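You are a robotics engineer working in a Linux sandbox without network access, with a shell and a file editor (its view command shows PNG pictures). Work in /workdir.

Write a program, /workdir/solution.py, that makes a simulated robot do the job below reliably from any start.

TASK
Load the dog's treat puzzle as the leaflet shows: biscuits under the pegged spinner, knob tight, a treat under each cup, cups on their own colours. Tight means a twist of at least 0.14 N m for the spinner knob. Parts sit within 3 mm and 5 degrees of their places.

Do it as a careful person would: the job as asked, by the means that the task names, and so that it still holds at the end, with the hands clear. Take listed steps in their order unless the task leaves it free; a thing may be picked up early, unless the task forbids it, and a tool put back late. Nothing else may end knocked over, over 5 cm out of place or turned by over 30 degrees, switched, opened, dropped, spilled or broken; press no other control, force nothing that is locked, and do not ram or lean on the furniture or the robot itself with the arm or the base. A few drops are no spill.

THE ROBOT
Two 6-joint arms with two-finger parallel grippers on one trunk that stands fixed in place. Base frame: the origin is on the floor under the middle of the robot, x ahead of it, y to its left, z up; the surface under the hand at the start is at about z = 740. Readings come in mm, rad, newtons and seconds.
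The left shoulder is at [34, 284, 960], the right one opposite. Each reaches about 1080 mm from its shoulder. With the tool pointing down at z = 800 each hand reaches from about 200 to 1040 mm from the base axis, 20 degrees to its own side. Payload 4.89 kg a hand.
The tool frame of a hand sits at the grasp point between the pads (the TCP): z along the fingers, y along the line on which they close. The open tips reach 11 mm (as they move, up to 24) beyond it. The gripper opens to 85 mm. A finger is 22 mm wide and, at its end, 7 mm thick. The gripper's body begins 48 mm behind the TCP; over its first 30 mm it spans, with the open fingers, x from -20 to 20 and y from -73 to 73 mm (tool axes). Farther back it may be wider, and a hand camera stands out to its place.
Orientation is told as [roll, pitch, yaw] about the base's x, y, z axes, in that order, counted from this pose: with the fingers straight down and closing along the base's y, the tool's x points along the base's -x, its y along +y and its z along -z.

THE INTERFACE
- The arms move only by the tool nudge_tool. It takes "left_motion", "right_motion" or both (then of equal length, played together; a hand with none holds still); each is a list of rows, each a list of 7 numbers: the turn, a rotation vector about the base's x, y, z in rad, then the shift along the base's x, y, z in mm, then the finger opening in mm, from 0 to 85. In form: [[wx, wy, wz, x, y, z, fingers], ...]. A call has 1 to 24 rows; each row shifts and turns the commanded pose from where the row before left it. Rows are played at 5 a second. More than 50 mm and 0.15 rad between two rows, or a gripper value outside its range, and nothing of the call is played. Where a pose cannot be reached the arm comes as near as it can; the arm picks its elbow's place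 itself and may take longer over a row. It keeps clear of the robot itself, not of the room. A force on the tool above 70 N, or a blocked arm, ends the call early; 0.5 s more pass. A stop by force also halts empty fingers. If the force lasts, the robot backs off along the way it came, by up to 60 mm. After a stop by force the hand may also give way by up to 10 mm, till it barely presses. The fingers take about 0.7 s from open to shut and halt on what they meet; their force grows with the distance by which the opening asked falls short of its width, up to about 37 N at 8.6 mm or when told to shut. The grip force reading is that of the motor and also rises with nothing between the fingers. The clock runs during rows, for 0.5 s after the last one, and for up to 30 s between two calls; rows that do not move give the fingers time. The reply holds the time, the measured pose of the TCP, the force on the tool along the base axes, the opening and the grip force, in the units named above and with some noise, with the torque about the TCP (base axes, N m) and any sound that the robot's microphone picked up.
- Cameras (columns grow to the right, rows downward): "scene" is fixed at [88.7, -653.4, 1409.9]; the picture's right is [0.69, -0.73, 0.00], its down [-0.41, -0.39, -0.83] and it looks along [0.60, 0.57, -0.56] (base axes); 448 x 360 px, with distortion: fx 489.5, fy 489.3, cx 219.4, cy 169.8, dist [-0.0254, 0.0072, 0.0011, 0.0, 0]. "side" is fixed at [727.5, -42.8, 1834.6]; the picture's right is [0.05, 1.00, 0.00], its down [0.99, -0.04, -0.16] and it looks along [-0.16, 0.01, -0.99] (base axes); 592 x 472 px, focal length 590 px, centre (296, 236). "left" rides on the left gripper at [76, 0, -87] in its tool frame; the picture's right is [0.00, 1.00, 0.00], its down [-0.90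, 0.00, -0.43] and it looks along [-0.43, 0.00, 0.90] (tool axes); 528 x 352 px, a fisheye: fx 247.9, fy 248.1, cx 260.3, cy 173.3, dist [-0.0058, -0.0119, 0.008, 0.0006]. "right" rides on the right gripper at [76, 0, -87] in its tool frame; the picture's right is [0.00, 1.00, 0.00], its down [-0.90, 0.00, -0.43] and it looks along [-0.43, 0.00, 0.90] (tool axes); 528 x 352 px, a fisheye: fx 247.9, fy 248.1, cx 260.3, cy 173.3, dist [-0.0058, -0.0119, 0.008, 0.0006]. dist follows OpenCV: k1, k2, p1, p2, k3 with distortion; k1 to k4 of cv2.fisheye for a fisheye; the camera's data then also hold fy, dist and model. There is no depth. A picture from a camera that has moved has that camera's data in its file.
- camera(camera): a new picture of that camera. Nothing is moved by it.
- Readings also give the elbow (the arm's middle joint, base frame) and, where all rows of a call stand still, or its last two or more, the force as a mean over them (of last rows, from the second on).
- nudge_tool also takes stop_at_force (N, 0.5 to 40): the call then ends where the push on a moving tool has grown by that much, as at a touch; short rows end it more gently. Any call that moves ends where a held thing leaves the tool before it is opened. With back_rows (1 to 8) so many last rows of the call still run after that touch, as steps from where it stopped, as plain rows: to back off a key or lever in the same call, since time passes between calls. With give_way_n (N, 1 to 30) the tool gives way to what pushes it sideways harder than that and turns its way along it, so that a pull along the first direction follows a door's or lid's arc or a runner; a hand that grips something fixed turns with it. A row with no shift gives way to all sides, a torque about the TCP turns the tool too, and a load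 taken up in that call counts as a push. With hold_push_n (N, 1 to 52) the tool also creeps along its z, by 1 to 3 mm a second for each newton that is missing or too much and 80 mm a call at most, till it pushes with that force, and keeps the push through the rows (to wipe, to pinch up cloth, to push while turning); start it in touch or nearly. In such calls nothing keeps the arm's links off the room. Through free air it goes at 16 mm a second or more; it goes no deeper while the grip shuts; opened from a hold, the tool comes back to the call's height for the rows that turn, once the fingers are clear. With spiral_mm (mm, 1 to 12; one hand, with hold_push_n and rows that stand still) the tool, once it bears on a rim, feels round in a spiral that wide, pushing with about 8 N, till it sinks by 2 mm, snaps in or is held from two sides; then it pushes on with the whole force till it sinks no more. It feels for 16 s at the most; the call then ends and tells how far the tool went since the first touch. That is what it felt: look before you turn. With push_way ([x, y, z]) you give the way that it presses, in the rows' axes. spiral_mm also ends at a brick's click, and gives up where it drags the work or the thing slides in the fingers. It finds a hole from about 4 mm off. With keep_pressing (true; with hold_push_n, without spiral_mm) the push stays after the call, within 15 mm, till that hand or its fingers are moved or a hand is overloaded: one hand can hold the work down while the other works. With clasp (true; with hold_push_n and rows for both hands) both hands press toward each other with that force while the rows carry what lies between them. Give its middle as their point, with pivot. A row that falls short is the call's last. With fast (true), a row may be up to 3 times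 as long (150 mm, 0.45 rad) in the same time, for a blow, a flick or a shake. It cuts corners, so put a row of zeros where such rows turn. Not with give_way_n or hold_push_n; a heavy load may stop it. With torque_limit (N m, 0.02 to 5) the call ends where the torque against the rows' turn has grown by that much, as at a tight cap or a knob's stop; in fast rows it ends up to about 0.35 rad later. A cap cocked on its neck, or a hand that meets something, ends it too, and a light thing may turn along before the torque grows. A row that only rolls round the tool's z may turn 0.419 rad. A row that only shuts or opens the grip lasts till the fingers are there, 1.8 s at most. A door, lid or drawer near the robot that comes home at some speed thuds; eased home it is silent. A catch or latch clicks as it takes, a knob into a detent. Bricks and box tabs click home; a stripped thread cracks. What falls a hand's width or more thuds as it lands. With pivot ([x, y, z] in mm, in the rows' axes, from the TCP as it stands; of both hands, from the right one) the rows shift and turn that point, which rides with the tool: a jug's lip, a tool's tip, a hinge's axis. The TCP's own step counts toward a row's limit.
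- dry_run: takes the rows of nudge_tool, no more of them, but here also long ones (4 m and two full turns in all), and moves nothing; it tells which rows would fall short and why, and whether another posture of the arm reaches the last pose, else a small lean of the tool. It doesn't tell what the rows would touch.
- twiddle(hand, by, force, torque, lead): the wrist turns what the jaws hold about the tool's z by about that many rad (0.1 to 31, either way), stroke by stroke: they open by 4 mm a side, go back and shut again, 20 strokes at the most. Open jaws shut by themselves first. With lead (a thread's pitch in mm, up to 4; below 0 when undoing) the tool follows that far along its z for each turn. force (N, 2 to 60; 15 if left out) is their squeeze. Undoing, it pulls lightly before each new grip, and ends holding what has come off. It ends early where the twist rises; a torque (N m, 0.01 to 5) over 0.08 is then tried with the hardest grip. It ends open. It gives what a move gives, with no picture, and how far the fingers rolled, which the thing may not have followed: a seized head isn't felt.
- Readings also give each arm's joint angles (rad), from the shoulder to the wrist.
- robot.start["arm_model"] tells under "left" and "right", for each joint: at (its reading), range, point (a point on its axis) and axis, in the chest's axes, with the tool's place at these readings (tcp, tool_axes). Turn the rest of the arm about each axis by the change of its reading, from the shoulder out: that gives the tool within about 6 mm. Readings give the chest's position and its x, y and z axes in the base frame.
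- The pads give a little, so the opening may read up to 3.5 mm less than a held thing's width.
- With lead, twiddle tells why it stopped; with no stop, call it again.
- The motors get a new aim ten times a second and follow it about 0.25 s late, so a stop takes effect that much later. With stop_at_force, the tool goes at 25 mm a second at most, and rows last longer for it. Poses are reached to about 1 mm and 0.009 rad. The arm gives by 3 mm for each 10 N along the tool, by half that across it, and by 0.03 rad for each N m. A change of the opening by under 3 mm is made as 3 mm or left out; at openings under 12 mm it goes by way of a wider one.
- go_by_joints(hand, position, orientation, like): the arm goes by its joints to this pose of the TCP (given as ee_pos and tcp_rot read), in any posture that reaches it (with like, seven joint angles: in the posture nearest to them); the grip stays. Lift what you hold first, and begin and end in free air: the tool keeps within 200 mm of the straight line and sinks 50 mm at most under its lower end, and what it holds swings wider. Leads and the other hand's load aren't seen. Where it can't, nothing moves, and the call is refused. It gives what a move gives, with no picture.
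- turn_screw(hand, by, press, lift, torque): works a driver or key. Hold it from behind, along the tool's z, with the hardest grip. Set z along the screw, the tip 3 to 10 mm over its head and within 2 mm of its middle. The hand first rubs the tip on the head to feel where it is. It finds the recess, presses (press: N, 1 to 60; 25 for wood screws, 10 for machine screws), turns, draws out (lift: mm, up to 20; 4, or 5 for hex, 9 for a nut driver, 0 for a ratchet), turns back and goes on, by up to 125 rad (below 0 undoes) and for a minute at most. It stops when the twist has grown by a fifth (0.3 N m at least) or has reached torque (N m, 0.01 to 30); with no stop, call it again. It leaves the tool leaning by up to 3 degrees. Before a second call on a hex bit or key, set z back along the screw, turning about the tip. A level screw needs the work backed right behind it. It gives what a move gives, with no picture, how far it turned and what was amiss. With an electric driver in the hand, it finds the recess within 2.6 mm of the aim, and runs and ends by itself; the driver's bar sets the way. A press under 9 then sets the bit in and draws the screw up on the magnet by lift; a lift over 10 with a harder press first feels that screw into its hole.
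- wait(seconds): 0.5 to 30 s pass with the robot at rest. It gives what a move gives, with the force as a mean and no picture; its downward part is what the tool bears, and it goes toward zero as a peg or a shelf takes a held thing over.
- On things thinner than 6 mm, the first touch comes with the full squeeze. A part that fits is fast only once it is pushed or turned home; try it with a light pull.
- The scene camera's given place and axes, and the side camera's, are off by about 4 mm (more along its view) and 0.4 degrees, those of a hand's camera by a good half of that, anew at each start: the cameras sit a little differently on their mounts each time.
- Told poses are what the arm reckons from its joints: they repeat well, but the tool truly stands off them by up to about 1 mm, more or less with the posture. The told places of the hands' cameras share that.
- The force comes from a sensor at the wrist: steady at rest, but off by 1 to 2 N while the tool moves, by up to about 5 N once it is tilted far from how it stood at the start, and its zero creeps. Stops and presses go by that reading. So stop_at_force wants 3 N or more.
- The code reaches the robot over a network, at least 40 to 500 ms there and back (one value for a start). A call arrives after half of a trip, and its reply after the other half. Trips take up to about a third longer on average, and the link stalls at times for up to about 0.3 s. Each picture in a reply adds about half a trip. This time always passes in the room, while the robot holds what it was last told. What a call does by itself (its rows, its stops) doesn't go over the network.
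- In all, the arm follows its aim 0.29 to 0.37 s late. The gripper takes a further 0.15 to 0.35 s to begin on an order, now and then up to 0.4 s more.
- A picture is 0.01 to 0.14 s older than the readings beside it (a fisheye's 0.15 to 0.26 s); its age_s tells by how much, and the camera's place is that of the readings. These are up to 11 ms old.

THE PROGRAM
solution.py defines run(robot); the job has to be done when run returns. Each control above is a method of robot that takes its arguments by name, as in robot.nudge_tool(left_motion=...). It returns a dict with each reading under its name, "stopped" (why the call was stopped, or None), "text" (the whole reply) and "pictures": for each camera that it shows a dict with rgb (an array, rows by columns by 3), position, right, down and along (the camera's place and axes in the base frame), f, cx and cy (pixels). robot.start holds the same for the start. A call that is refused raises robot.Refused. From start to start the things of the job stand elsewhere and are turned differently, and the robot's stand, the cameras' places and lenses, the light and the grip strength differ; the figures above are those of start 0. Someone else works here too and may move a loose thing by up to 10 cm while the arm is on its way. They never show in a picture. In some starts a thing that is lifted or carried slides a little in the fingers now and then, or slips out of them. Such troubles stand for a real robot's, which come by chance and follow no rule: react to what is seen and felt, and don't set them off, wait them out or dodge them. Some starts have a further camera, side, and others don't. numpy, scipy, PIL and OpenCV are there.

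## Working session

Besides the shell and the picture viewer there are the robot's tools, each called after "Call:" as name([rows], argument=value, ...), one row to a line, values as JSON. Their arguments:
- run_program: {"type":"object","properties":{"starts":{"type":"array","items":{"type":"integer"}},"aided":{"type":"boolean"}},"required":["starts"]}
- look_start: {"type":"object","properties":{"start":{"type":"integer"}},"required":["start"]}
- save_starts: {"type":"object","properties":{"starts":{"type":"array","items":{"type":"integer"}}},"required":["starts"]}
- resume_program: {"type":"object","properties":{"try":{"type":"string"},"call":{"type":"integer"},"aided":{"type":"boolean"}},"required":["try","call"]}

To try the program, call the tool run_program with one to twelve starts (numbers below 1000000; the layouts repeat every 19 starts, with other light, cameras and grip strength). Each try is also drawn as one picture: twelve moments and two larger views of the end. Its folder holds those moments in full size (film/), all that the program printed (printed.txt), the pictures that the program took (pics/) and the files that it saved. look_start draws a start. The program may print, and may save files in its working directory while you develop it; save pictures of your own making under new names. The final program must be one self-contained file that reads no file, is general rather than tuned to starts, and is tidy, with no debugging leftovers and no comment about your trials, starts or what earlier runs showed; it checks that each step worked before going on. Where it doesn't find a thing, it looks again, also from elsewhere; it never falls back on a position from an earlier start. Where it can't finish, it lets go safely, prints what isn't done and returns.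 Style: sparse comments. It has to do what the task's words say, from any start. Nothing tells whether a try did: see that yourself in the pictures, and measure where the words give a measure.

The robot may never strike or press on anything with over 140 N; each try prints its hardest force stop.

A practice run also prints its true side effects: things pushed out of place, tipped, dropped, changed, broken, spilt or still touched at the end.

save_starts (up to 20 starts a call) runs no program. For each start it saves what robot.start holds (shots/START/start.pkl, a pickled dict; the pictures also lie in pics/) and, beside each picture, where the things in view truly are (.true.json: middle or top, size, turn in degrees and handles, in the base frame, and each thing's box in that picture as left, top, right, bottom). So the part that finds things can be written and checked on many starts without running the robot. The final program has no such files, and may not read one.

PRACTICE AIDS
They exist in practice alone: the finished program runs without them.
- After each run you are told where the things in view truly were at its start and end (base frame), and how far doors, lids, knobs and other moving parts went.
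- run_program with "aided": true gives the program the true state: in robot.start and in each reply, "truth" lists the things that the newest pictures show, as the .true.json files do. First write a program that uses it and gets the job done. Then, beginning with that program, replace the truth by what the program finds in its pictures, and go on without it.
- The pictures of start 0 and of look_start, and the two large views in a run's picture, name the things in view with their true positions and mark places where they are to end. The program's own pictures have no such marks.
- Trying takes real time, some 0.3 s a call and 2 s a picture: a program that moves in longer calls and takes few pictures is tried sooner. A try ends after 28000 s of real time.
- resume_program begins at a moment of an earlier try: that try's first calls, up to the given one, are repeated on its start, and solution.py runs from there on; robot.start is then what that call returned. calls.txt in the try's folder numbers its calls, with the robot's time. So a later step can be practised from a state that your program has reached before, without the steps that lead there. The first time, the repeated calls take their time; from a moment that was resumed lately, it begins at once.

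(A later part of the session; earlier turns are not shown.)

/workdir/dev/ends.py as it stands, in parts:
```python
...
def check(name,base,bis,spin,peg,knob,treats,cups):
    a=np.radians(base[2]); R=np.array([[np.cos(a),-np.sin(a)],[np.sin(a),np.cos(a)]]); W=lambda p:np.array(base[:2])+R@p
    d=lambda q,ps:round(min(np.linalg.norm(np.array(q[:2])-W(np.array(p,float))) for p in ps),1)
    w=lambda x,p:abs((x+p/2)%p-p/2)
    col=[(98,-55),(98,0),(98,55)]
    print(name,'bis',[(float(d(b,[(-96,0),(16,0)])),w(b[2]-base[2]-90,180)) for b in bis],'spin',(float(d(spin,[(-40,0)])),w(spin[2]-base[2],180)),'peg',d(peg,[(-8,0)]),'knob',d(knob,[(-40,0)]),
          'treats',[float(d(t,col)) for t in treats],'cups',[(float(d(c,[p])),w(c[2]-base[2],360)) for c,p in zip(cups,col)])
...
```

Call:
run_program(starts=[102,103,104,105,106,107,111,112,113,114,115,116])

```text
start 102: the program ran to its end; ended at 742 s after 342 calls; force stops 0; side effects: none; picture: runs/043_start102/film.png
truly, at the start (base frame, mm): treat puzzle base middle [742.0, -85.0, 775.0], turned -91.0 degrees; bone biscuit middle [636.0, 288.0, 756.0], turned -15.0 degrees; bone biscuit middle [720.0, 154.0, 756.0], turned -142.0 degrees; bone spinner middle [806.0, 224.0, 755.0], turned 94.0 degrees; lock peg middle [590.0, -180.0, 772.0], turned 136.0 degrees; round treat middle [823.0, -404.0, 756.0], turned 180.0 degrees; red paw cup middle [859.0, -290.0, 766.0], turned 82.0 degrees; round treat middle [586.0, -402.0, 756.0], turned 135.0 degrees; orange paw cup middle [772.0, -317.0, 766.0], turned 5.0 degrees; round treat middle [736.0, -438.0, 756.0], turned -87.0 degrees; blue paw cup middle [639.0, -264.0, 766.0], turned -86.0 degrees; spinner knob middle [692.0,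 92.0, 759.0], turned 77.0 degrees; grey feeding mat middle [732.0, -85.0, 754.0], turned -91.0 degrees
truly, at the end (base frame, mm): treat puzzle base middle [742.0, -85.0, 775.0], turned -91.0 degrees; bone biscuit middle [741.0, -101.0, 766.0], turned -179.0 degrees; bone biscuit middle [743.0, 12.0, 766.0], turned 179.0 degrees; bone spinner middle [742.0, -45.0, 783.0], turned 89.0 degrees; lock peg middle [741.0, -77.0, 787.0], turned -139.0 degrees; round treat middle [795.0, -183.0, 784.0], turned -165.0 degrees; red paw cup middle [686.0, -182.0, 794.0], turned -90.0 degrees; round treat middle [685.0, -182.0, 784.0], turned 169.0 degrees; orange paw cup middle [741.0, -183.0, 794.0], turned -90.0 degrees; round treat middle [742.0, -184.0, 784.0], turned -105.0 degrees; blue paw cup middle [796.0, -184.0, 794.0], turned -92.0 degrees; spinner knob middle [742.0, -45.0, 802.0], turned 45.0 degrees
Trying again: the treat has moved
The puzzle is loaded.

start 103: the program ran to its end; ended at 876 s after 419 calls; force stops 0; side effects: none; picture: runs/043_start103/film.png
truly, at the start (base frame, mm): treat puzzle base middle [792.0, -4.0, 775.0], turned -175.0 degrees; bone biscuit middle [702.0, 212.0, 756.0], turned 58.0 degrees; bone biscuit middle [678.0, 302.0, 754.0], turned -108.0 degrees; bone spinner middle [929.0, 274.0, 755.0], turned -102.0 degrees; lock peg middle [952.0, -306.0, 772.0], turned -31.0 degrees; round treat middle [694.0, -128.0, 756.0], turned 177.0 degrees; red paw cup middle [881.0, -205.0, 766.0], turned 0.0 degrees; round treat middle [883.0, -419.0, 756.0], turned 9.0 degrees; orange paw cup middle [829.0, -330.0, 766.0], turned 161.0 degrees; round treat middle [885.0, -365.0, 756.0], turned 144.0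 degrees; blue paw cup middle [680.0, -427.0, 762.0], turned -69.0 degrees; spinner knob middle [794.0, 289.0, 759.0], turned 144.0 degrees; grey feeding mat middle [830.0, -40.0, 754.0], turned -90.0 degrees
truly, at the end (base frame, mm): treat puzzle base middle [792.0, -4.0, 775.0], turned -175.0 degrees; bone biscuit middle [889.0, 4.0, 766.0], turned 97.0 degrees; bone biscuit middle [776.0, -5.0, 766.0], turned -85.0 degrees; bone spinner middle [831.0, 0.0, 783.0], turned -175.0 degrees; lock peg middle [799.0, -3.0, 787.0], turned -24.0 degrees; round treat middle [698.0, -69.0, 784.0], turned 100.0 degrees; red paw cup middle [690.0, 40.0, 794.0], turned -175.0 degrees; round treat middle [688.0, 42.0, 784.0], turned 33.0 degrees; orange paw cup middle [695.0, -14.0, 794.0], turned -174.0 degrees; round treat middle [694.0, -14.0, 784.0], turned 170.0 degrees; blue paw cup middle [700.0, -68.0, 794.0], turned -174.0 degrees; spinner knob middle [832.0, 0.0, 802.0], turned 34.0 degrees
Trying again: the knob has slid in the fingers
Trying again: the red has slid in the fingers
Trying again: right arm: stopped in row 10 (right hand): the held thing left the tool; the commanded pose is now the measured one
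Trying again: the red has moved
The puzzle is loaded.

start 104: the program ran to its end; ended at 781 s after 353 calls; force stops 0; side effects: none; picture: runs/043_start104/film.png
truly, at the start (base frame, mm): treat puzzle base middle [797.0, 26.0, 775.0], turned -89.0 degrees; bone biscuit middle [652.0, 182.0, 756.0], turned -70.0 degrees; bone biscuit middle [630.0, 251.0, 753.0], turned -125.0 degrees; bone spinner middle [774.0, 346.0, 755.0], turned 156.0 degrees; lock peg middle [654.0, -22.0, 772.0], turned -41.0 degrees; round treat middle [825.0, -240.0, 756.0], turned 110.0 degrees; red paw cup middle [654.0, -295.0, 766.0], turned 56.0 degrees; round treat middle [854.0, -303.0, 756.0], turned -23.0 degrees; orange paw cup middle [925.0, -239.0, 766.0], turned -54.0 degrees; round treat middle [732.0, -165.0, 756.0], turned 77.0 degrees; blue paw cup middle [634.0, 30.0, 764.0], turned 11.0 degrees; spinner knob middle [729.0, 242.0, 759.0], turned -129.0 degrees; grey feeding mat middle [787.0, 26.0, 754.0], turned -89.0 degrees; treat puzzle leaflet middle [1050.0, 60.0, 873.0], turned -90.0 degrees
truly, at the end (base frame, mm): treat puzzle base middle [797.0, 26.0, 775.0], turned -89.0 degrees; bone biscuit middle [796.0, 121.0, 766.0], turned -177.0 degrees; bone biscuit middle [797.0, 10.0, 766.0], turned -179.0 degrees; bone spinner middle [796.0, 66.0, 783.0], turned 91.0 degrees; lock peg middle [796.0, 34.0, 787.0], turned -81.0 degrees; round treat middle [798.0, -72.0, 784.0], turned 116.0 degrees; red paw cup middle [744.0, -73.0, 794.0], turned -89.0 degrees; round treat middle [742.0, -72.0, 784.0], turned 2.0 degrees; orange paw cup middle [799.0, -72.0, 794.0], turned -89.0 degrees; round treat middle [852.0, -71.0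, 784.0], turned 88.0 degrees; blue paw cup middle [853.0, -71.0, 794.0], turned -89.0 degrees; spinner knob middle [796.0, 66.0, 802.0], turned -140.0 degrees
The puzzle is loaded.

start 105: the program ran to its end; ended at 810 s after 380 calls; force stops 0; side effects: none; picture: runs/043_start105/film.png
truly, at the start (base frame, mm): treat puzzle base middle [790.0, 10.0, 775.0], turned -90.0 degrees; bone biscuit middle [888.0, 273.0, 756.0], turned -83.0 degrees; bone biscuit middle [629.0, 296.0, 754.0], turned 115.0 degrees; bone spinner middle [825.0, 272.0, 755.0], turned -90.0 degrees; lock peg middle [628.0, -310.0, 764.0], turned 168.0 degrees; round treat middle [641.0, -357.0, 756.0], turned 140.0 degrees; red paw cup middle [758.0, -272.0, 766.0], turned -147.0 degrees; round treat middle [638.0, 16.0, 756.0], turned 30.0 degrees; orange paw cup middle [627.0, -156.0, 764.0], turned -110.0 degrees; round treat middle [839.0, -359.0, 756.0], turned 115.0 degrees; blue paw cup middle [830.0, -307.0, 766.0], turned -93.0 degrees; spinner knob middle [720.0, 364.0, 759.0], turned -50.0 degrees; grey feeding mat middle [780.0, 10.0, 754.0], turned -90.0 degrees; treat puzzle leaflet middle [1050.0, 50.0, 873.0], turned -90.0 degrees
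truly, at the end (base frame, mm): treat puzzle base middle [790.0, 10.0, 775.0], turned -90.0 degrees; bone biscuit middle [791.0, 106.0, 766.0], turned 180.0 degrees; bone biscuit middle [791.0, -7.0, 766.0], turned 0.0 degrees; bone spinner middle [791.0, 50.0, 783.0], turned -90.0 degrees; lock peg middle [791.0, 18.0, 787.0], turned -93.0 degrees; round treat middle [790.0, -88.0, 784.0], turned 163.0 degrees; red paw cup middle [735.0, -87.0, 794.0], turned -89.0 degrees; round treat middle [845.0, -88.0, 784.0], turned 10.0 degrees; orange paw cup middle [791.0, -88.0, 794.0], turned -91.0 degrees; round treat middle [734.0, -88.0, 784.0], turned -175.0 degrees; blue paw cup middle [845.0, -88.0, 794.0], turned -90.0 degrees; spinner knob middle [791.0, 50.0, 802.0], turned -124.0 degrees
The puzzle is loaded.

start 106: the program ran to its end; ended at 826 s after 335 calls; force stops 0; side effects: none; picture: runs/043_start106/film.png
truly, at the start (base frame, mm): treat puzzle base middle [787.0, -98.0, 775.0], turned -92.0 degrees; bone biscuit middle [646.0, 175.0, 756.0], turned 139.0 degrees; bone biscuit middle [745.0, 174.0, 756.0], turned 24.0 degrees; bone spinner middle [832.0, 207.0, 755.0], turned -93.0 degrees; lock peg middle [817.0, -410.0, 772.0], turned 97.0 degrees; round treat middle [893.0, -403.0, 756.0], turned -140.0 degrees; red paw cup middle [850.0, -471.0, 766.0], turned 52.0 degrees; round treat middle [641.0, -410.0, 756.0], turned 38.0 degrees; orange paw cup middle [893.0, -351.0, 766.0], turned 72.0 degrees; round treat middle [727.0, -452.0, 756.0], turned -15.0 degrees; blue paw cup middle [653.0, -216.0, 766.0], turned -27.0 degrees; spinner knob middle [911.0, 182.0, 759.0], turned 103.0 degrees; grey feeding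 mat middle [777.0, -97.0, 754.0], turned -92.0 degrees
truly, at the end (base frame, mm): treat puzzle base middle [787.0, -98.0, 775.0], turned -92.0 degrees; bone biscuit middle [786.0, -114.0, 766.0], turned 178.0 degrees; bone biscuit middle [790.0, -1.0, 766.0], turned -2.0 degrees; bone spinner middle [789.0, -58.0, 783.0], turned -92.0 degrees; lock peg middle [788.0, -90.0, 787.0], turned -171.0 degrees; round treat middle [728.0, -193.0, 784.0], turned -67.0 degrees; red paw cup middle [729.0, -194.0, 794.0], turned -92.0 degrees; round treat middle [784.0, -196.0, 784.0], turned 65.0 degrees; orange paw cup middle [783.0, -196.0, 794.0], turned -92.0 degrees; round treat middle [837.0, -197.0, 784.0], turned 16.0 degrees; blue paw cup middle [838.0, -198.0, 794.0], turned -92.0 degrees; spinner knob middle [788.0, -58.0, 802.0], turned 38.0 degrees
The puzzle is loaded.

start 107: the program ran to its end; ended at 774 s after 314 calls; force stops 0; side effects: none; picture: runs/043_start107/film.png
truly, at the start (base frame, mm): treat puzzle base middle [690.0, 10.0, 775.0], turned -90.0 degrees; bone biscuit middle [709.0, 189.0, 756.0], turned -38.0 degrees; bone biscuit middle [540.0, 372.0, 756.0], turned -54.0 degrees; bone spinner middle [820.0, 307.0, 755.0], turned 174.0 degrees; lock peg middle [808.0, 87.0, 772.0], turned -38.0 degrees; round treat middle [677.0, -178.0, 756.0], turned -62.0 degrees; red paw cup middle [684.0, -248.0, 766.0], turned 81.0 degrees; round treat middle [605.0, -338.0, 756.0], turned 31.0 degrees; orange paw cup middle [525.0, -260.0, 764.0], turned 151.0 degrees; round treat middle [757.0, -328.0, 756.0], turned 61.0 degrees; blue paw cup middle [526.0, -1.0, 764.0], turned -109.0 degrees; spinner knob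 middle [550.0, 131.0, 759.0], turned -30.0 degrees; grey feeding mat middle [680.0, 10.0, 754.0], turned -90.0 degrees
truly, at the end (base frame, mm): treat puzzle base middle [690.0, 10.0, 775.0], turned -90.0 degrees; bone biscuit middle [691.0, 105.0, 766.0], turned -179.0 degrees; bone spinner middle [690.0, 50.0, 783.0], turned 90.0 degrees; lock peg middle [690.0, 17.0, 787.0], turned -118.0 degrees; round treat middle [746.0, -88.0, 784.0], turned -61.0 degrees; red paw cup middle [634.0, -88.0, 794.0], turned -90.0 degrees; round treat middle [634.0, -87.0, 784.0], turned 54.0 degrees; orange paw cup middle [689.0, -89.0, 794.0], turned -90.0 degrees; round treat middle [691.0, -88.0, 784.0], turned 74.0 degrees; blue paw cup middle [745.0, -88.0, 794.0], turned -90.0 degrees; spinner knob middle [690.0, 50.0, 802.0], turned -86.0 degrees
The puzzle is loaded.

start 111: the program ran to its end; ended at 1236 s after 501 calls; force stops 0; side effects: none; picture: runs/043_start111/film.png
truly, at the start (base frame, mm): treat puzzle base middle [790.0, 10.0, 775.0], turned -90.0 degrees; bone biscuit middle [645.0, -8.0, 756.0], turned 32.0 degrees; bone biscuit middle [615.0, 228.0, 750.0], turned 77.0 degrees; bone spinner middle [838.0, 309.0, 755.0], turned -79.0 degrees; lock peg middle [902.0, -242.0, 772.0], turned 25.0 degrees; round treat middle [746.0, -169.0, 756.0], turned 162.0 degrees; red paw cup middle [725.0, -363.0, 766.0], turned -121.0 degrees; round treat middle [653.0, -321.0, 756.0], turned 160.0 degrees; orange paw cup middle [824.0, -190.0, 766.0], turned 36.0 degrees; round treat middle [670.0, -86.0, 756.0], turned -32.0 degrees; blue paw cup middle [869.0, -360.0, 766.0], turned -46.0 degrees; spinner knob middle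 [918.0, 19.0, 759.0], turned 98.0 degrees
truly, at the end (base frame, mm): treat puzzle base middle [790.0, 10.0, 775.0], turned -90.0 degrees; bone biscuit middle [791.0, 105.0, 766.0], turned 0.0 degrees; bone biscuit middle [792.0, -7.0, 766.0], turned -2.0 degrees; bone spinner middle [791.0, 50.0, 783.0], turned 90.0 degrees; lock peg middle [791.0, 17.0, 787.0], turned 82.0 degrees; round treat middle [845.0, -88.0, 784.0], turned 180.0 degrees; red paw cup middle [736.0, -87.0, 794.0], turned -90.0 degrees; round treat middle [735.0, -88.0, 784.0], turned -176.0 degrees; orange paw cup middle [791.0, -88.0, 794.0], turned -90.0 degrees; round treat middle [789.0, -87.0, 784.0], turned -29.0 degrees; blue paw cup middle [845.0, -88.0, 794.0], turned -90.0 degrees; spinner knob middle [790.0, 50.0, 802.0], turned 93.0 degrees
Trying again: left arm: stopped in row 4 (left hand): the held thing left the tool; the commanded pose is now the measured one
Trying again: the peg has slid in the fingers
Trying again: right arm: stopped in row 9 (right hand): the held thing left the tool; the commanded pose is now the measured one
Trying again: the red has slid in the fingers
The puzzle is loaded.

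start 112: the program ran to its end; ended at 860 s after 366 calls; force stops 0; side effects: none; picture: runs/043_start112/film.png
truly, at the start (base frame, mm): treat puzzle base middle [790.0, 110.0, 775.0], turned -90.0 degrees; bone biscuit middle [650.0, 388.0, 756.0], turned 65.0 degrees; bone biscuit middle [712.0, 489.0, 756.0], turned -134.0 degrees; bone spinner middle [828.0, 476.0, 755.0], turned -132.0 degrees; lock peg middle [921.0, 152.0, 772.0], turned 99.0 degrees; round treat middle [919.0, -138.0, 756.0], turned 53.0 degrees; red paw cup middle [761.0, -277.0, 765.0], turned -166.0 degrees; round treat middle [828.0, -122.0, 756.0], turned 171.0 degrees; orange paw cup middle [649.0, 41.0, 766.0], turned 136.0 degrees; round treat middle [727.0, -214.0, 756.0], turned 149.0 degrees; blue paw cup middle [627.0, -124.0, 764.0], turned -17.0 degrees; spinner knob middle [837.0, 342.0, 759.0], turned 70.0 degrees; grey feeding mat middle [780.0, 110.0, 754.0], turned -90.0 degrees; treat puzzle leaflet middle [1046.0, 124.0, 873.0], turned -89.0 degrees
truly, at the end (base frame, mm): treat puzzle base middle [790.0, 110.0, 775.0], turned -90.0 degrees; bone biscuit middle [791.0, 206.0, 766.0], turned 0.0 degrees; bone spinner middle [790.0, 150.0, 783.0], turned 90.0 degrees; lock peg middle [790.0, 118.0, 787.0], turned 19.0 degrees; round treat middle [790.0, 11.0, 784.0], turned 57.0 degrees; red paw cup middle [736.0, 11.0, 794.0], turned -90.0 degrees; round treat middle [844.0, 12.0, 784.0], turned 165.0 degrees; orange paw cup middle [790.0, 11.0, 794.0], turned -90.0 degrees; round treat middle [734.0, 13.0, 784.0], turned 170.0 degrees; blue paw cup middle [845.0, 12.0, 794.0], turned -90.0 degrees; spinner knob middle [790.0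, 150.0, 802.0], turned -11.0 degrees
Trying again: the red does not go into its place
The puzzle is loaded.

start 113: the program ran to its end; ended at 744 s after 338 calls; force stops 0; side effects: none; picture: runs/043_start113/film.png
truly, at the start (base frame, mm): treat puzzle base middle [840.0, -40.0, 775.0], turned -90.0 degrees; bone biscuit middle [973.0, -64.0, 756.0], turned 103.0 degrees; bone biscuit middle [756.0, 282.0, 756.0], turned 66.0 degrees; bone spinner middle [890.0, 285.0, 755.0], turned -120.0 degrees; lock peg middle [792.0, -414.0, 772.0], turned 124.0 degrees; round treat middle [675.0, -304.0, 748.0], turned 105.0 degrees; red paw cup middle [844.0, -397.0, 766.0], turned -100.0 degrees; round treat middle [674.0, -169.0, 751.0], turned -53.0 degrees; orange paw cup middle [689.0, -110.0, 766.0], turned -90.0 degrees; round treat middle [956.0, -282.0, 756.0], turned -147.0 degrees; blue paw cup middle [788.0, -295.0, 766.0], turned 171.0 degrees; spinner knob middle [809.0, 139.0, 759.0], turned 14.0 degrees; grey feeding mat middle [830.0, -40.0, 754.0], turned -90.0 degrees
truly, at the end (base frame, mm): treat puzzle base middle [840.0, -40.0, 775.0], turned -90.0 degrees; bone biscuit middle [841.0, 54.0, 766.0], turned -177.0 degrees; bone biscuit middle [840.0, -56.0, 766.0], turned 0.0 degrees; bone spinner middle [841.0, 0.0, 783.0], turned 90.0 degrees; lock peg middle [840.0, -32.0, 787.0], turned -141.0 degrees; round treat middle [784.0, -138.0, 784.0], turned 143.0 degrees; red paw cup middle [785.0, -138.0, 794.0], turned -90.0 degrees; round treat middle [839.0, -138.0, 784.0], turned -42.0 degrees; orange paw cup middle [840.0, -138.0, 794.0], turned -90.0 degrees; round treat middle [896.0, -139.0,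 784.0], turned -132.0 degrees; blue paw cup middle [895.0, -138.0, 794.0], turned -89.0 degrees; spinner knob middle [840.0, 0.0, 802.0], turned 62.0 degrees
The puzzle is loaded.

start 114: the program ran to its end; ended at 710 s after 333 calls; force stops 0; side effects: none; picture: runs/043_start114/film.png
truly, at the start (base frame, mm): treat puzzle base middle [690.0, -40.0, 775.0], turned -90.0 degrees; bone biscuit middle [562.0, -99.0, 756.0], turned 149.0 degrees; bone biscuit middle [675.0, 147.0, 756.0], turned -22.0 degrees; bone spinner middle [778.0, 268.0, 755.0], turned -32.0 degrees; lock peg middle [772.0, -321.0, 772.0], turned 72.0 degrees; round treat middle [652.0, -267.0, 756.0], turned 178.0 degrees; red paw cup middle [644.0, -350.0, 766.0], turned -5.0 degrees; round treat middle [540.0, -16.0, 756.0], turned 131.0 degrees; orange paw cup middle [753.0, -408.0, 766.0], turned -141.0 degrees; round treat middle [547.0, -295.0, 756.0], turned -47.0 degrees; blue paw cup middle [517.0, -165.0, 762.0], turned -33.0 degrees; spinner knob middle [759.0, 147.0, 759.0], turned -111.0 degrees; grey feeding mat middle [680.0, -40.0, 754.0], turned -90.0 degrees
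truly, at the end (base frame, mm): treat puzzle base middle [690.0, -40.0, 775.0], turned -90.0 degrees; bone biscuit middle [689.0, -55.0, 766.0], turned 179.0 degrees; bone spinner middle [690.0, 0.0, 783.0], turned -90.0 degrees; lock peg middle [690.0, -32.0, 787.0], turned 158.0 degrees; round treat middle [745.0, -138.0, 784.0], turned -166.0 degrees; red paw cup middle [636.0, -137.0, 794.0], turned -90.0 degrees; round treat middle [691.0, -137.0, 784.0], turned 123.0 degrees; orange paw cup middle [690.0, -138.0, 794.0], turned -91.0 degrees; round treat middle [635.0, -138.0, 784.0], turned -28.0 degrees; blue paw cup middle [745.0, -137.0, 794.0], turned -90.0 degrees; spinner knob middle [690.0, 0.0, 802.0], turned -132.0 degrees
The puzzle is loaded.

start 115: the program ran to its end; ended at 879 s after 415 calls; force stops 0; side effects: none; picture: runs/043_start115/film.png
truly, at the start (base frame, mm): treat puzzle base middle [835.0, 133.0, 775.0], turned -89.0 degrees; bone biscuit middle [685.0, 126.0, 756.0], turned 151.0 degrees; bone biscuit middle [714.0, 430.0, 756.0], turned -138.0 degrees; bone spinner middle [867.0, 468.0, 755.0], turned -166.0 degrees; lock peg middle [900.0, -228.0, 772.0], turned 59.0 degrees; round treat middle [748.0, -234.0, 756.0], turned 119.0 degrees; red paw cup middle [917.0, -120.0, 766.0], turned 41.0 degrees; round treat middle [771.0, -165.0, 756.0], turned 39.0 degrees; orange paw cup middle [668.0, -146.0, 762.0], turned 114.0 degrees; round treat middle [945.0, -228.0, 756.0], turned 114.0 degrees; blue paw cup middle [837.0, -230.0, 766.0], turned -2.0 degrees; spinner knob middle [696.0, 485.0, 759.0], turned -107.0 degrees; grey feeding mat middle [825.0, 133.0, 754.0], turned -89.0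 degrees
truly, at the end (base frame, mm): treat puzzle base middle [835.0, 133.0, 775.0], turned -89.0 degrees; bone biscuit middle [832.0, 230.0, 766.0], turned 1.0 degrees; bone biscuit middle [836.0, 117.0, 766.0], turned -178.0 degrees; bone spinner middle [834.0, 173.0, 783.0], turned 91.0 degrees; lock peg middle [836.0, 140.0, 787.0], turned 139.0 degrees; round treat middle [838.0, 35.0, 784.0], turned 123.0 degrees; red paw cup middle [784.0, 33.0, 794.0], turned -89.0 degrees; round treat middle [893.0, 36.0, 784.0], turned 58.0 degrees; orange paw cup middle [837.0, 35.0, 794.0], turned -88.0 degrees; round treat middle [784.0, 34.0, 784.0], turned 122.0 degrees; blue paw cup middle [894.0, 36.0, 794.0], turned -90.0 degrees; spinner knob middle [834.0, 173.0, 802.0], turned 171.0 degrees
Trying again: the spinner has slid in the fingers
Trying again: right arm: stopped in row 13 (right hand): the held thing left the tool; the commanded pose is now the measured one
Trying again: right arm: stopped in row 7 (right hand): the held thing left the tool; the commanded pose is now the measured one
The puzzle is loaded.

start 116: the program ran to its end; ended at 765 s after 331 calls; force stops 0; side effects: none; picture: runs/043_start116/film.png
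truly, at the start (base frame, mm): treat puzzle base middle [698.0, 93.0, 775.0], turned 90.0 degrees; bone biscuit middle [821.0, 324.0, 756.0], turned -133.0 degrees; bone biscuit middle [580.0, 283.0, 756.0], turned 115.0 degrees; bone spinner middle [728.0, 333.0, 755.0], turned -91.0 degrees; lock peg middle [798.0, -224.0, 772.0], turned 74.0 degrees; round treat middle [820.0, 118.0, 756.0], turned 29.0 degrees; red paw cup middle [720.0, -180.0, 766.0], turned -160.0 degrees; round treat middle [531.0, -230.0, 756.0], turned 171.0 degrees; orange paw cup middle [701.0, -93.0, 766.0], turned 97.0 degrees; round treat middle [648.0, -116.0, 756.0], turned -55.0 degrees; blue paw cup middle [755.0, -302.0, 766.0], turned -142.0 degrees; spinner knob middle [567.0, 80.0, 759.0], turned -153.0 degrees; grey feeding mat middle [679.0, 71.0, 754.0], turned -91.0 degrees; treat puzzle leaflet middle [951.0, 47.0, 873.0], turned -89.0 degrees
truly, at the end (base frame, mm): treat puzzle base middle [698.0, 93.0, 775.0], turned 89.0 degrees; bone biscuit middle [698.0, 108.0, 766.0], turned -180.0 degrees; bone biscuit middle [697.0, -3.0, 766.0], turned -1.0 degrees; bone spinner middle [698.0, 53.0, 783.0], turned 90.0 degrees; lock peg middle [698.0, 85.0, 787.0], turned 153.0 degrees; round treat middle [644.0, 192.0, 784.0], turned 29.0 degrees; red paw cup middle [754.0, 190.0, 794.0], turned 91.0 degrees; round treat middle [753.0, 190.0, 784.0], turned -149.0 degrees; orange paw cup middle [699.0, 191.0, 794.0], turned 90.0 degrees; round treat middle [698.0, 191.0, 784.0], turned -55.0 degrees; blue paw cup middle [644.0, 191.0, 794.0], turned 89.0 degrees; spinner knob middle [697.0, 53.0, 802.0], turned -101.0 degrees
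The puzzle is loaded.
```

```bash
cd /workdir/dev && cat ends.py | head -30; cat > /tmp/m.py <<'EOF'
from ends import *
D={
102:((742,-85,-91),[(741,-101,-179),(743,12,179)],(742,-45,89),(741,-77),(742,-45),[(795,-183),(685,-182),(742,-184)],[(686,-182,-90),(741,-183,-90),(796,-184,-92)]),
103:((792,-4,-175),[(889,4,97),(776,-5,-85)],(831,0,-175),(799,-3),(832,0),[(698,-69),(688,42),(694,-14)],[(690,40,-175),(695,-14,-174),(700,-68,-174)]),
104:((797,26,-89),[(796,121,-177),(797,10,-179)],(796,66,91),(796,34),(796,66),[(798,-72),(742,-72),(852,-71)],[(744,-73,-89),(799,-72,-89),(853,-71,-89)]),
105:((790,10,-90),[(791,106,180),(791,-7,0)],(791,50,-90),(791,18),(791,50),[(790,-88),(845,-88),(734,-88)],[(735,-87,-89),(791,-88,-91),(845,-88,-90)]),
106:((787,-98,-92),[(786,-114,178),(790,-1,-2)],(789,-58,-92),(788,-90),(788,-58),[(728,-193),(784,-196),(837,-197)],[(729,-194,-92),(783,-196,-92),(838,-198,-92)]),
107:((690,10,-90),[(691,105,-179)],(690,50,90),(690,17),(690,50),[(746,-88),(634,-87),(691,-88)],[(634,-88,-90),(689,-89,-90),(745,-88,-90)]),
111:((790,10,-90),[(791,105,0),(792,-7,-2)],(791,50,90),(791,17),(790,50),[(845,-88),(735,-88),(789,-87)],[(736,-87,-90),(791,-88,-90),(845,-88,-90)]),
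112:((790,110,-90),[(791,206,0)],(790,150,90),(790,118),(790,150),[(790,11),(844,12),(734,13)],[(736,11,-90),(790,11,-90),(845,12,-90)]),
113:((840,-40,-90),[(841,54,-177),(840,-56,0)],(841,0,90),(840,-32),(840,0),[(784,-138),(839,-138),(896,-139)],[(785,-138,-90),(840,-138,-90),(895,-138,-89)]),
114:((690,-40,-90),[(689,-55,179)],(690,0,-90),(690,-32),(690,0),[(745,-138),(691,-137),(635,-138)],[(636,-137,-90),(690,-138,-91),(745,-137,-90)]),
115:((835,133,-89),[(832,230,1),(836,117,-178)],(834,173,91),(836,140),(834,173),[(838,35),(893,36),(784,34)],[(784,33,-89),(837,35,-88),(894,36,-90)]),
116:((698,93,89.5),[(698,108,-180),(697,-3,-1)],(698,53,90),(698,85),(697,53),[(644,192),(753,190),(698,191)],[(754,190,91),(699,191,90),(644,191,89)]),
}
for k,v in D.items(): check(k,*v)
EOF
PYTHONPATH=. python /tmp/m.py; ls ../runs/043_start107; for s in 107 112 114; do grep -n -m3 -E "twiddle" ../runs/043_start$s/calls.txt | cut -c1-160; ls ../runs/043_start$s/pics/*.png | wc -l; done; cat t41.py t48.py
```

```text
"""End states as told by the runs: base x y yaw | biscuits (x y yaw) | spinner | peg | knob | treats | cups red orange blue."""
import numpy as np,sys
def check(name,base,bis,spin,peg,knob,treats,cups):
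    a=np.radians(base[2]); R=np.array([[np.cos(a),-np.sin(a)],[np.sin(a),np.cos(a)]]); W=lambda p:np.array(base[:2])+R@p
    d=lambda q,ps:round(min(np.linalg.norm(np.array(q[:2])-W(np.array(p,float))) for p in ps),1)
    w=lambda x,p:abs((x+p/2)%p-p/2)
    col=[(98,-55),(98,0),(98,55)]
    print(name,'bis',[(float(d(b,[(-96,0),(16,0)])),w(b[2]-base[2]-90,180)) for b in bis],'spin',(float(d(spin,[(-40,0)])),w(spin[2]-base[2],180)),'peg',d(peg,[(-8,0)]),'knob',d(knob,[(-40,0)]),
          'treats',[float(d(t,col)) for t in treats],'cups',[(float(d(c,[p])),w(c[2]-base[2],360)) for c,p in zip(cups,col)])
if __name__=='__main__':
    check(81,(790,48,-90),[(790,144,178),(790,32,-1)],(790,87,91),(790,55),(790,88),[(844,-51),(734,-49),(788,-50)],[(735,-50,-90),(789,-50,-91),(844,-50,-89)])
    check(82,(789,68,-90),[(790,53,-1),(790,164,180)],(790,108,90),(789,76),(790,108),[(734,-29),(843,-30),(788,-29)],[(734,-30,-91),(788,-30,-90),(844,-30,-89)])
    check(83,(742,-85,-91),[(743,10,179)],(743,-45,90),(743,-77),(743,-45),[(795,-183),(686,-183),(740,-182)],[(687,-182,-90),(741,-184,-91),(796,-183,-90)])
    check(84,(792,-4,-175),[(887,5,94),(775,-5,-85)],(832,0,-175),(801,-3),(832,-1),[(699,-70),(689,41),(694,-14)],[(690,41,-176),(695,-13,-175),(699,-69,-175)])
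    check(85,(797,26,-89),[(795,122,-179),(797,9,179)],(797,66,91),(797,34),(796,66),[(799,-73),(743,-73),(853,-73)],[(744,-73,-88),(798,-71,-88),(854,-71,-89)])
    check(86,(790,10,-90),[(789,105,-180),(790,-7,-1)],(791,49,-90),(791,18),(790,50),[(735,-88),(847,-88),(789,-87)],[(735,-87,-91),(790,-88,-90),(845,-89,-91)])
    check(87,(787,-98,-92),[(787,-114,176),(791,0,-2)],(789,-58,-92),(788,-90),(788,-58),[(838,-198),(783,-195),(728,-194)],[(729,-194,-93),(783,-197,-93),(838,-198,-91)])
    check(88,(690,10,-90),[(690,107,180),(691,-6,-180)],(689,51,90),(689,18),(689,50),[(745,-88),(634,-88),(690,-88)],[(635,-89,-89),(689,-88,-90),(746,-87,-91)])
    check(89,(792,-68,-89),[(790,27,0),(793,-84,1)],(791,-28,-89),(792,-60),(791,-28),[(849,-164),(739,-167),(793,-165)],[(739,-167,-89),(793,-166,-89),(849,-164,-89)])
    check(90,(690,-90,-90),[(689,5,0),(689,-107,178)],(690,-50,90),(690,-83),(690,-50),[(744,-188),(635,-188),(690,-188)],[(635,-188,-89),(690,-188,-91),(745,-188,-89)])
    check(91,(840,10,-90),[(840,-4,179),(840,107,2)],(840,49,90),(840,17),(840,50),[(840,-87),(895,-88),(785,-89)],[(786,-89,-89),(840,-88,-89),(895,-88,-90)])
    check(92,(790,10,-90),[(791,106,0),(789,-6,-3)],(790,50,-90),(790,17),(790,50),[(845,-88),(789,-89),(735,-88)],[(735,-87,-90),(790,-88,-90),(845,-87,-89)])
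102 bis [(0.7, 2.0), (1.2, 0.0)] spin (0.7, 0.0) peg 1.1 knob 0.7 treats [1.0, 0.3, 2.0] cups [(0.7, 1.0), (0.7, 1.0), (0.7, 1.0)]
103 bis [(1.4, 2.0), (0.4, 0.0)] spin (1.0, 0.0) peg 1.0 knob 0.5 treats [2.0, 1.6, 1.5] cups [(2.3, 0.0), (1.6, 1.0), (1.1, 1.0)]
104 bis [(1.2, 2.0), (0.3, 0.0)] spin (0.3, 0.0) peg 0.9 knob 0.3 treats [0.7, 2.0, 1.7] cups [(0.3, 0.0), (0.3, 0.0), (0.7, 0.0)]
105 bis [(1.0, 0.0), (1.4, 0.0)] spin (1.0, 0.0) peg 1.0 knob 1.0 treats [0.0, 0.0, 1.0] cups [(1.0, 1.0), (1.0, 1.0), (0.0, 0.0)]
106 bis [(0.4, 0.0), (1.1, 0.0)] spin (0.6, 0.0) peg 0.7 knob 0.4 treats [1.2, 0.4, 1.8] cups [(0.4, 0.0), (0.6, 0.0), (0.6, 0.0)]
107 bis [(1.4, 1.0)] spin (0.0, 0.0) peg 1.0 knob 0.0 treats [1.0, 1.4, 1.0] cups [(1.0, 0.0), (1.4, 0.0), (0.0, 0.0)]
111 bis [(1.4, 0.0), (2.2, 2.0)] spin (1.0, 0.0) peg 1.4 knob 0.0 treats [0.0, 0.0, 1.4] cups [(1.4, 0.0), (1.0, 0.0), (0.0, 0.0)]
112 bis [(1.0, 0.0)] spin (0.0, 0.0) peg 0.0 knob 0.0 treats [1.0, 1.0, 1.4] cups [(1.4, 0.0), (1.0, 0.0), (0.0, 0.0)]
113 bis [(2.2, 3.0), (0.0, 0.0)] spin (1.0, 0.0) peg 0.0 knob 0.0 treats [1.0, 1.0, 1.4] cups [(0.0, 0.0), (0.0, 0.0), (0.0, 1.0)]
114 bis [(1.4, 1.0)] spin (0.0, 0.0) peg 0.0 knob 0.0 treats [0.0, 1.4, 0.0] cups [(1.4, 0.0), (0.0, 1.0), (1.0, 0.0)]
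115 bis [(1.7, 0.0), (0.7, 1.0)] spin (0.3, 0.0) peg 1.5 knob 0.3 treats [1.3, 1.3, 2.3] cups [(2.5, 0.0), (0.3, 1.0), (2.3, 1.0)]
116 bis [(1.0, 0.5), (0.2, 0.5)] spin (0.3, 0.5) peg 0.1 knob 0.7 treats [0.5, 1.0, 0.9] cups [(0.5, 1.5), (0.1, 0.5), (0.5, 0.5)]
calls.txt
film
film.png
pics
printed.txt
solution.py
134:134 340.2 s twiddle
135:135 404.1 s twiddle
136:136 440.5 s twiddle
95
143:143 352.4 s twiddle
144:144 419.6 s twiddle
145:145 457.9 s twiddle
107
141:141 315.1 s twiddle
142:142 380.0 s twiddle
143:143 415.5 s twiddle
99
from fin import *
import sys
out=load(sys.argv[1]); a,b=int(sys.argv[2]),int(sys.argv[3])
calls={int(l.split()[0]):l.split()[1] for l in open(f'/workdir/runs/{sys.argv[1]}/calls.txt')}
for s in out:
    if a<=s.i<=b: print(s.i,calls.get(s.i),s.hand[0],s.T[:3,3].round(0),'z',s.T[:3,2].round(2),'y',s.T[:3,1].round(2))
import sys,glob,cv2,numpy as np
run=sys.argv[1]; ims=[]
for i in sys.argv[2:]:
    f=glob.glob(f'/workdir/runs/{run}/pics/{int(i):03d}_*.png')[0]; im=cv2.imread(f)[10:310,64:464].copy()
    cv2.putText(im,i,(5,20),0,.7,(0,255,255),2); ims.append(im)
while len(ims)%4: ims.append(0*ims[0])
cv2.imwrite('/workdir/v/a.png',np.vstack([np.hstack(ims[i:i+4]) for i in range(0,len(ims),4)]))
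```

View /workdir/runs/043_start107/film.png

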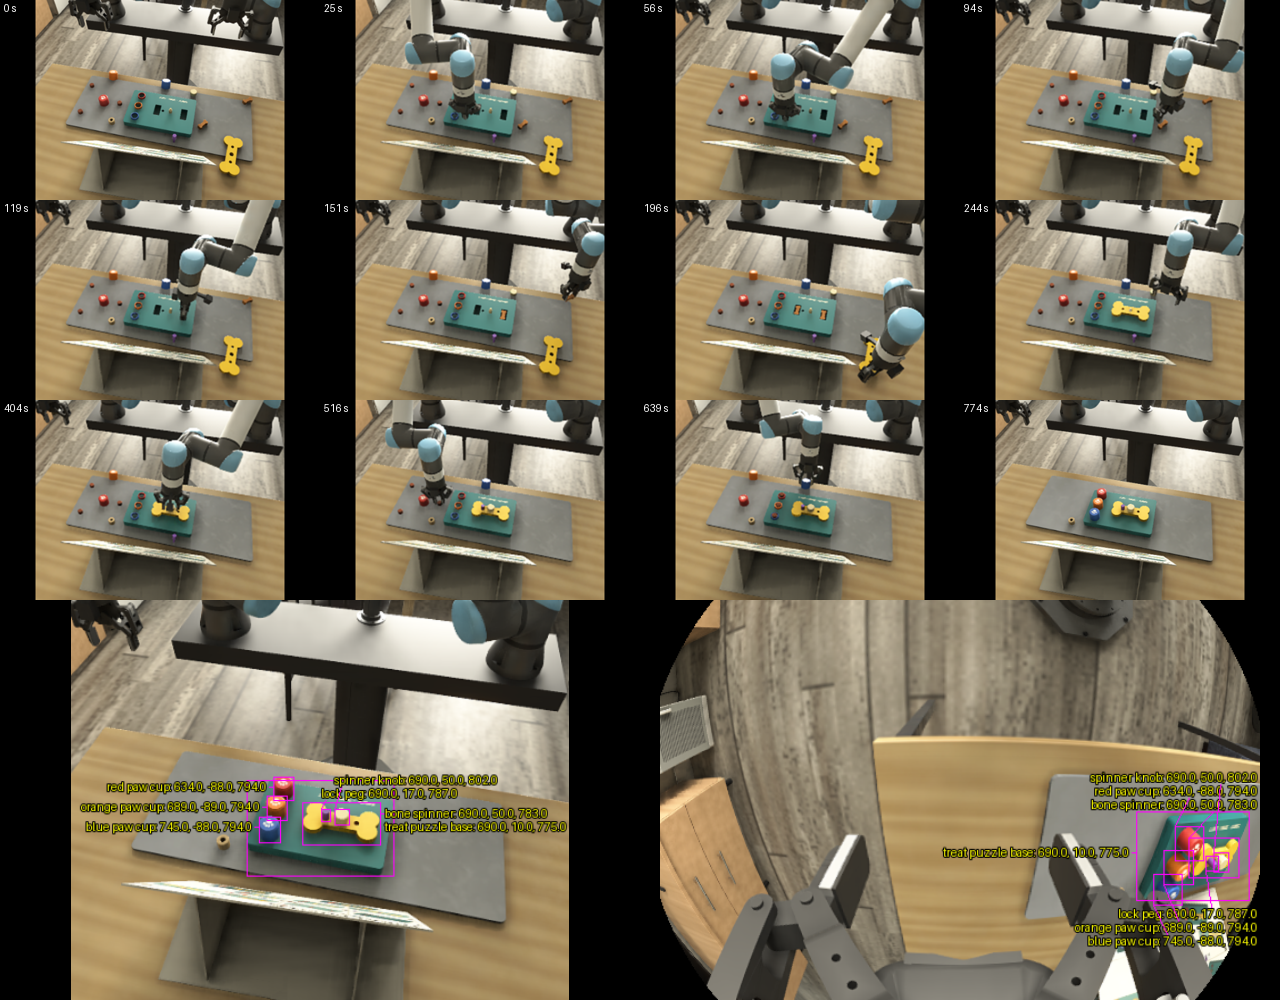

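```bash
cd /workdir; cmp solution.py dev/final_v4.py && echo same; wc -l solution.py; ls runs | tail -30; ls runs/043_start112 runs/043_start112/film
```

```text
same
1640 solution.py
040_start100
040_start110
040_start91
040_start93
040_start94
040_start98
041_start100
041_start110
041_start93
041_start94
041_start97
041_start99
042_start100
042_start101
042_start93
042_start96
042_start97
042_start98
043_start102
043_start103
043_start104
043_start105
043_start106
043_start107
043_start111
043_start112
043_start113
043_start114
043_start115
043_start116
runs/043_start112:
calls.txt
film
film.png
pics
printed.txt
solution.py

runs/043_start112/film:
00_0s.png
01_24s.png
02_55s.png
03_96s.png
04_123s.png
05_155s.png
06_208s.png
07_259s.png
08_458s.png
09_571s.png
10_709s.png
11_860s.png
```

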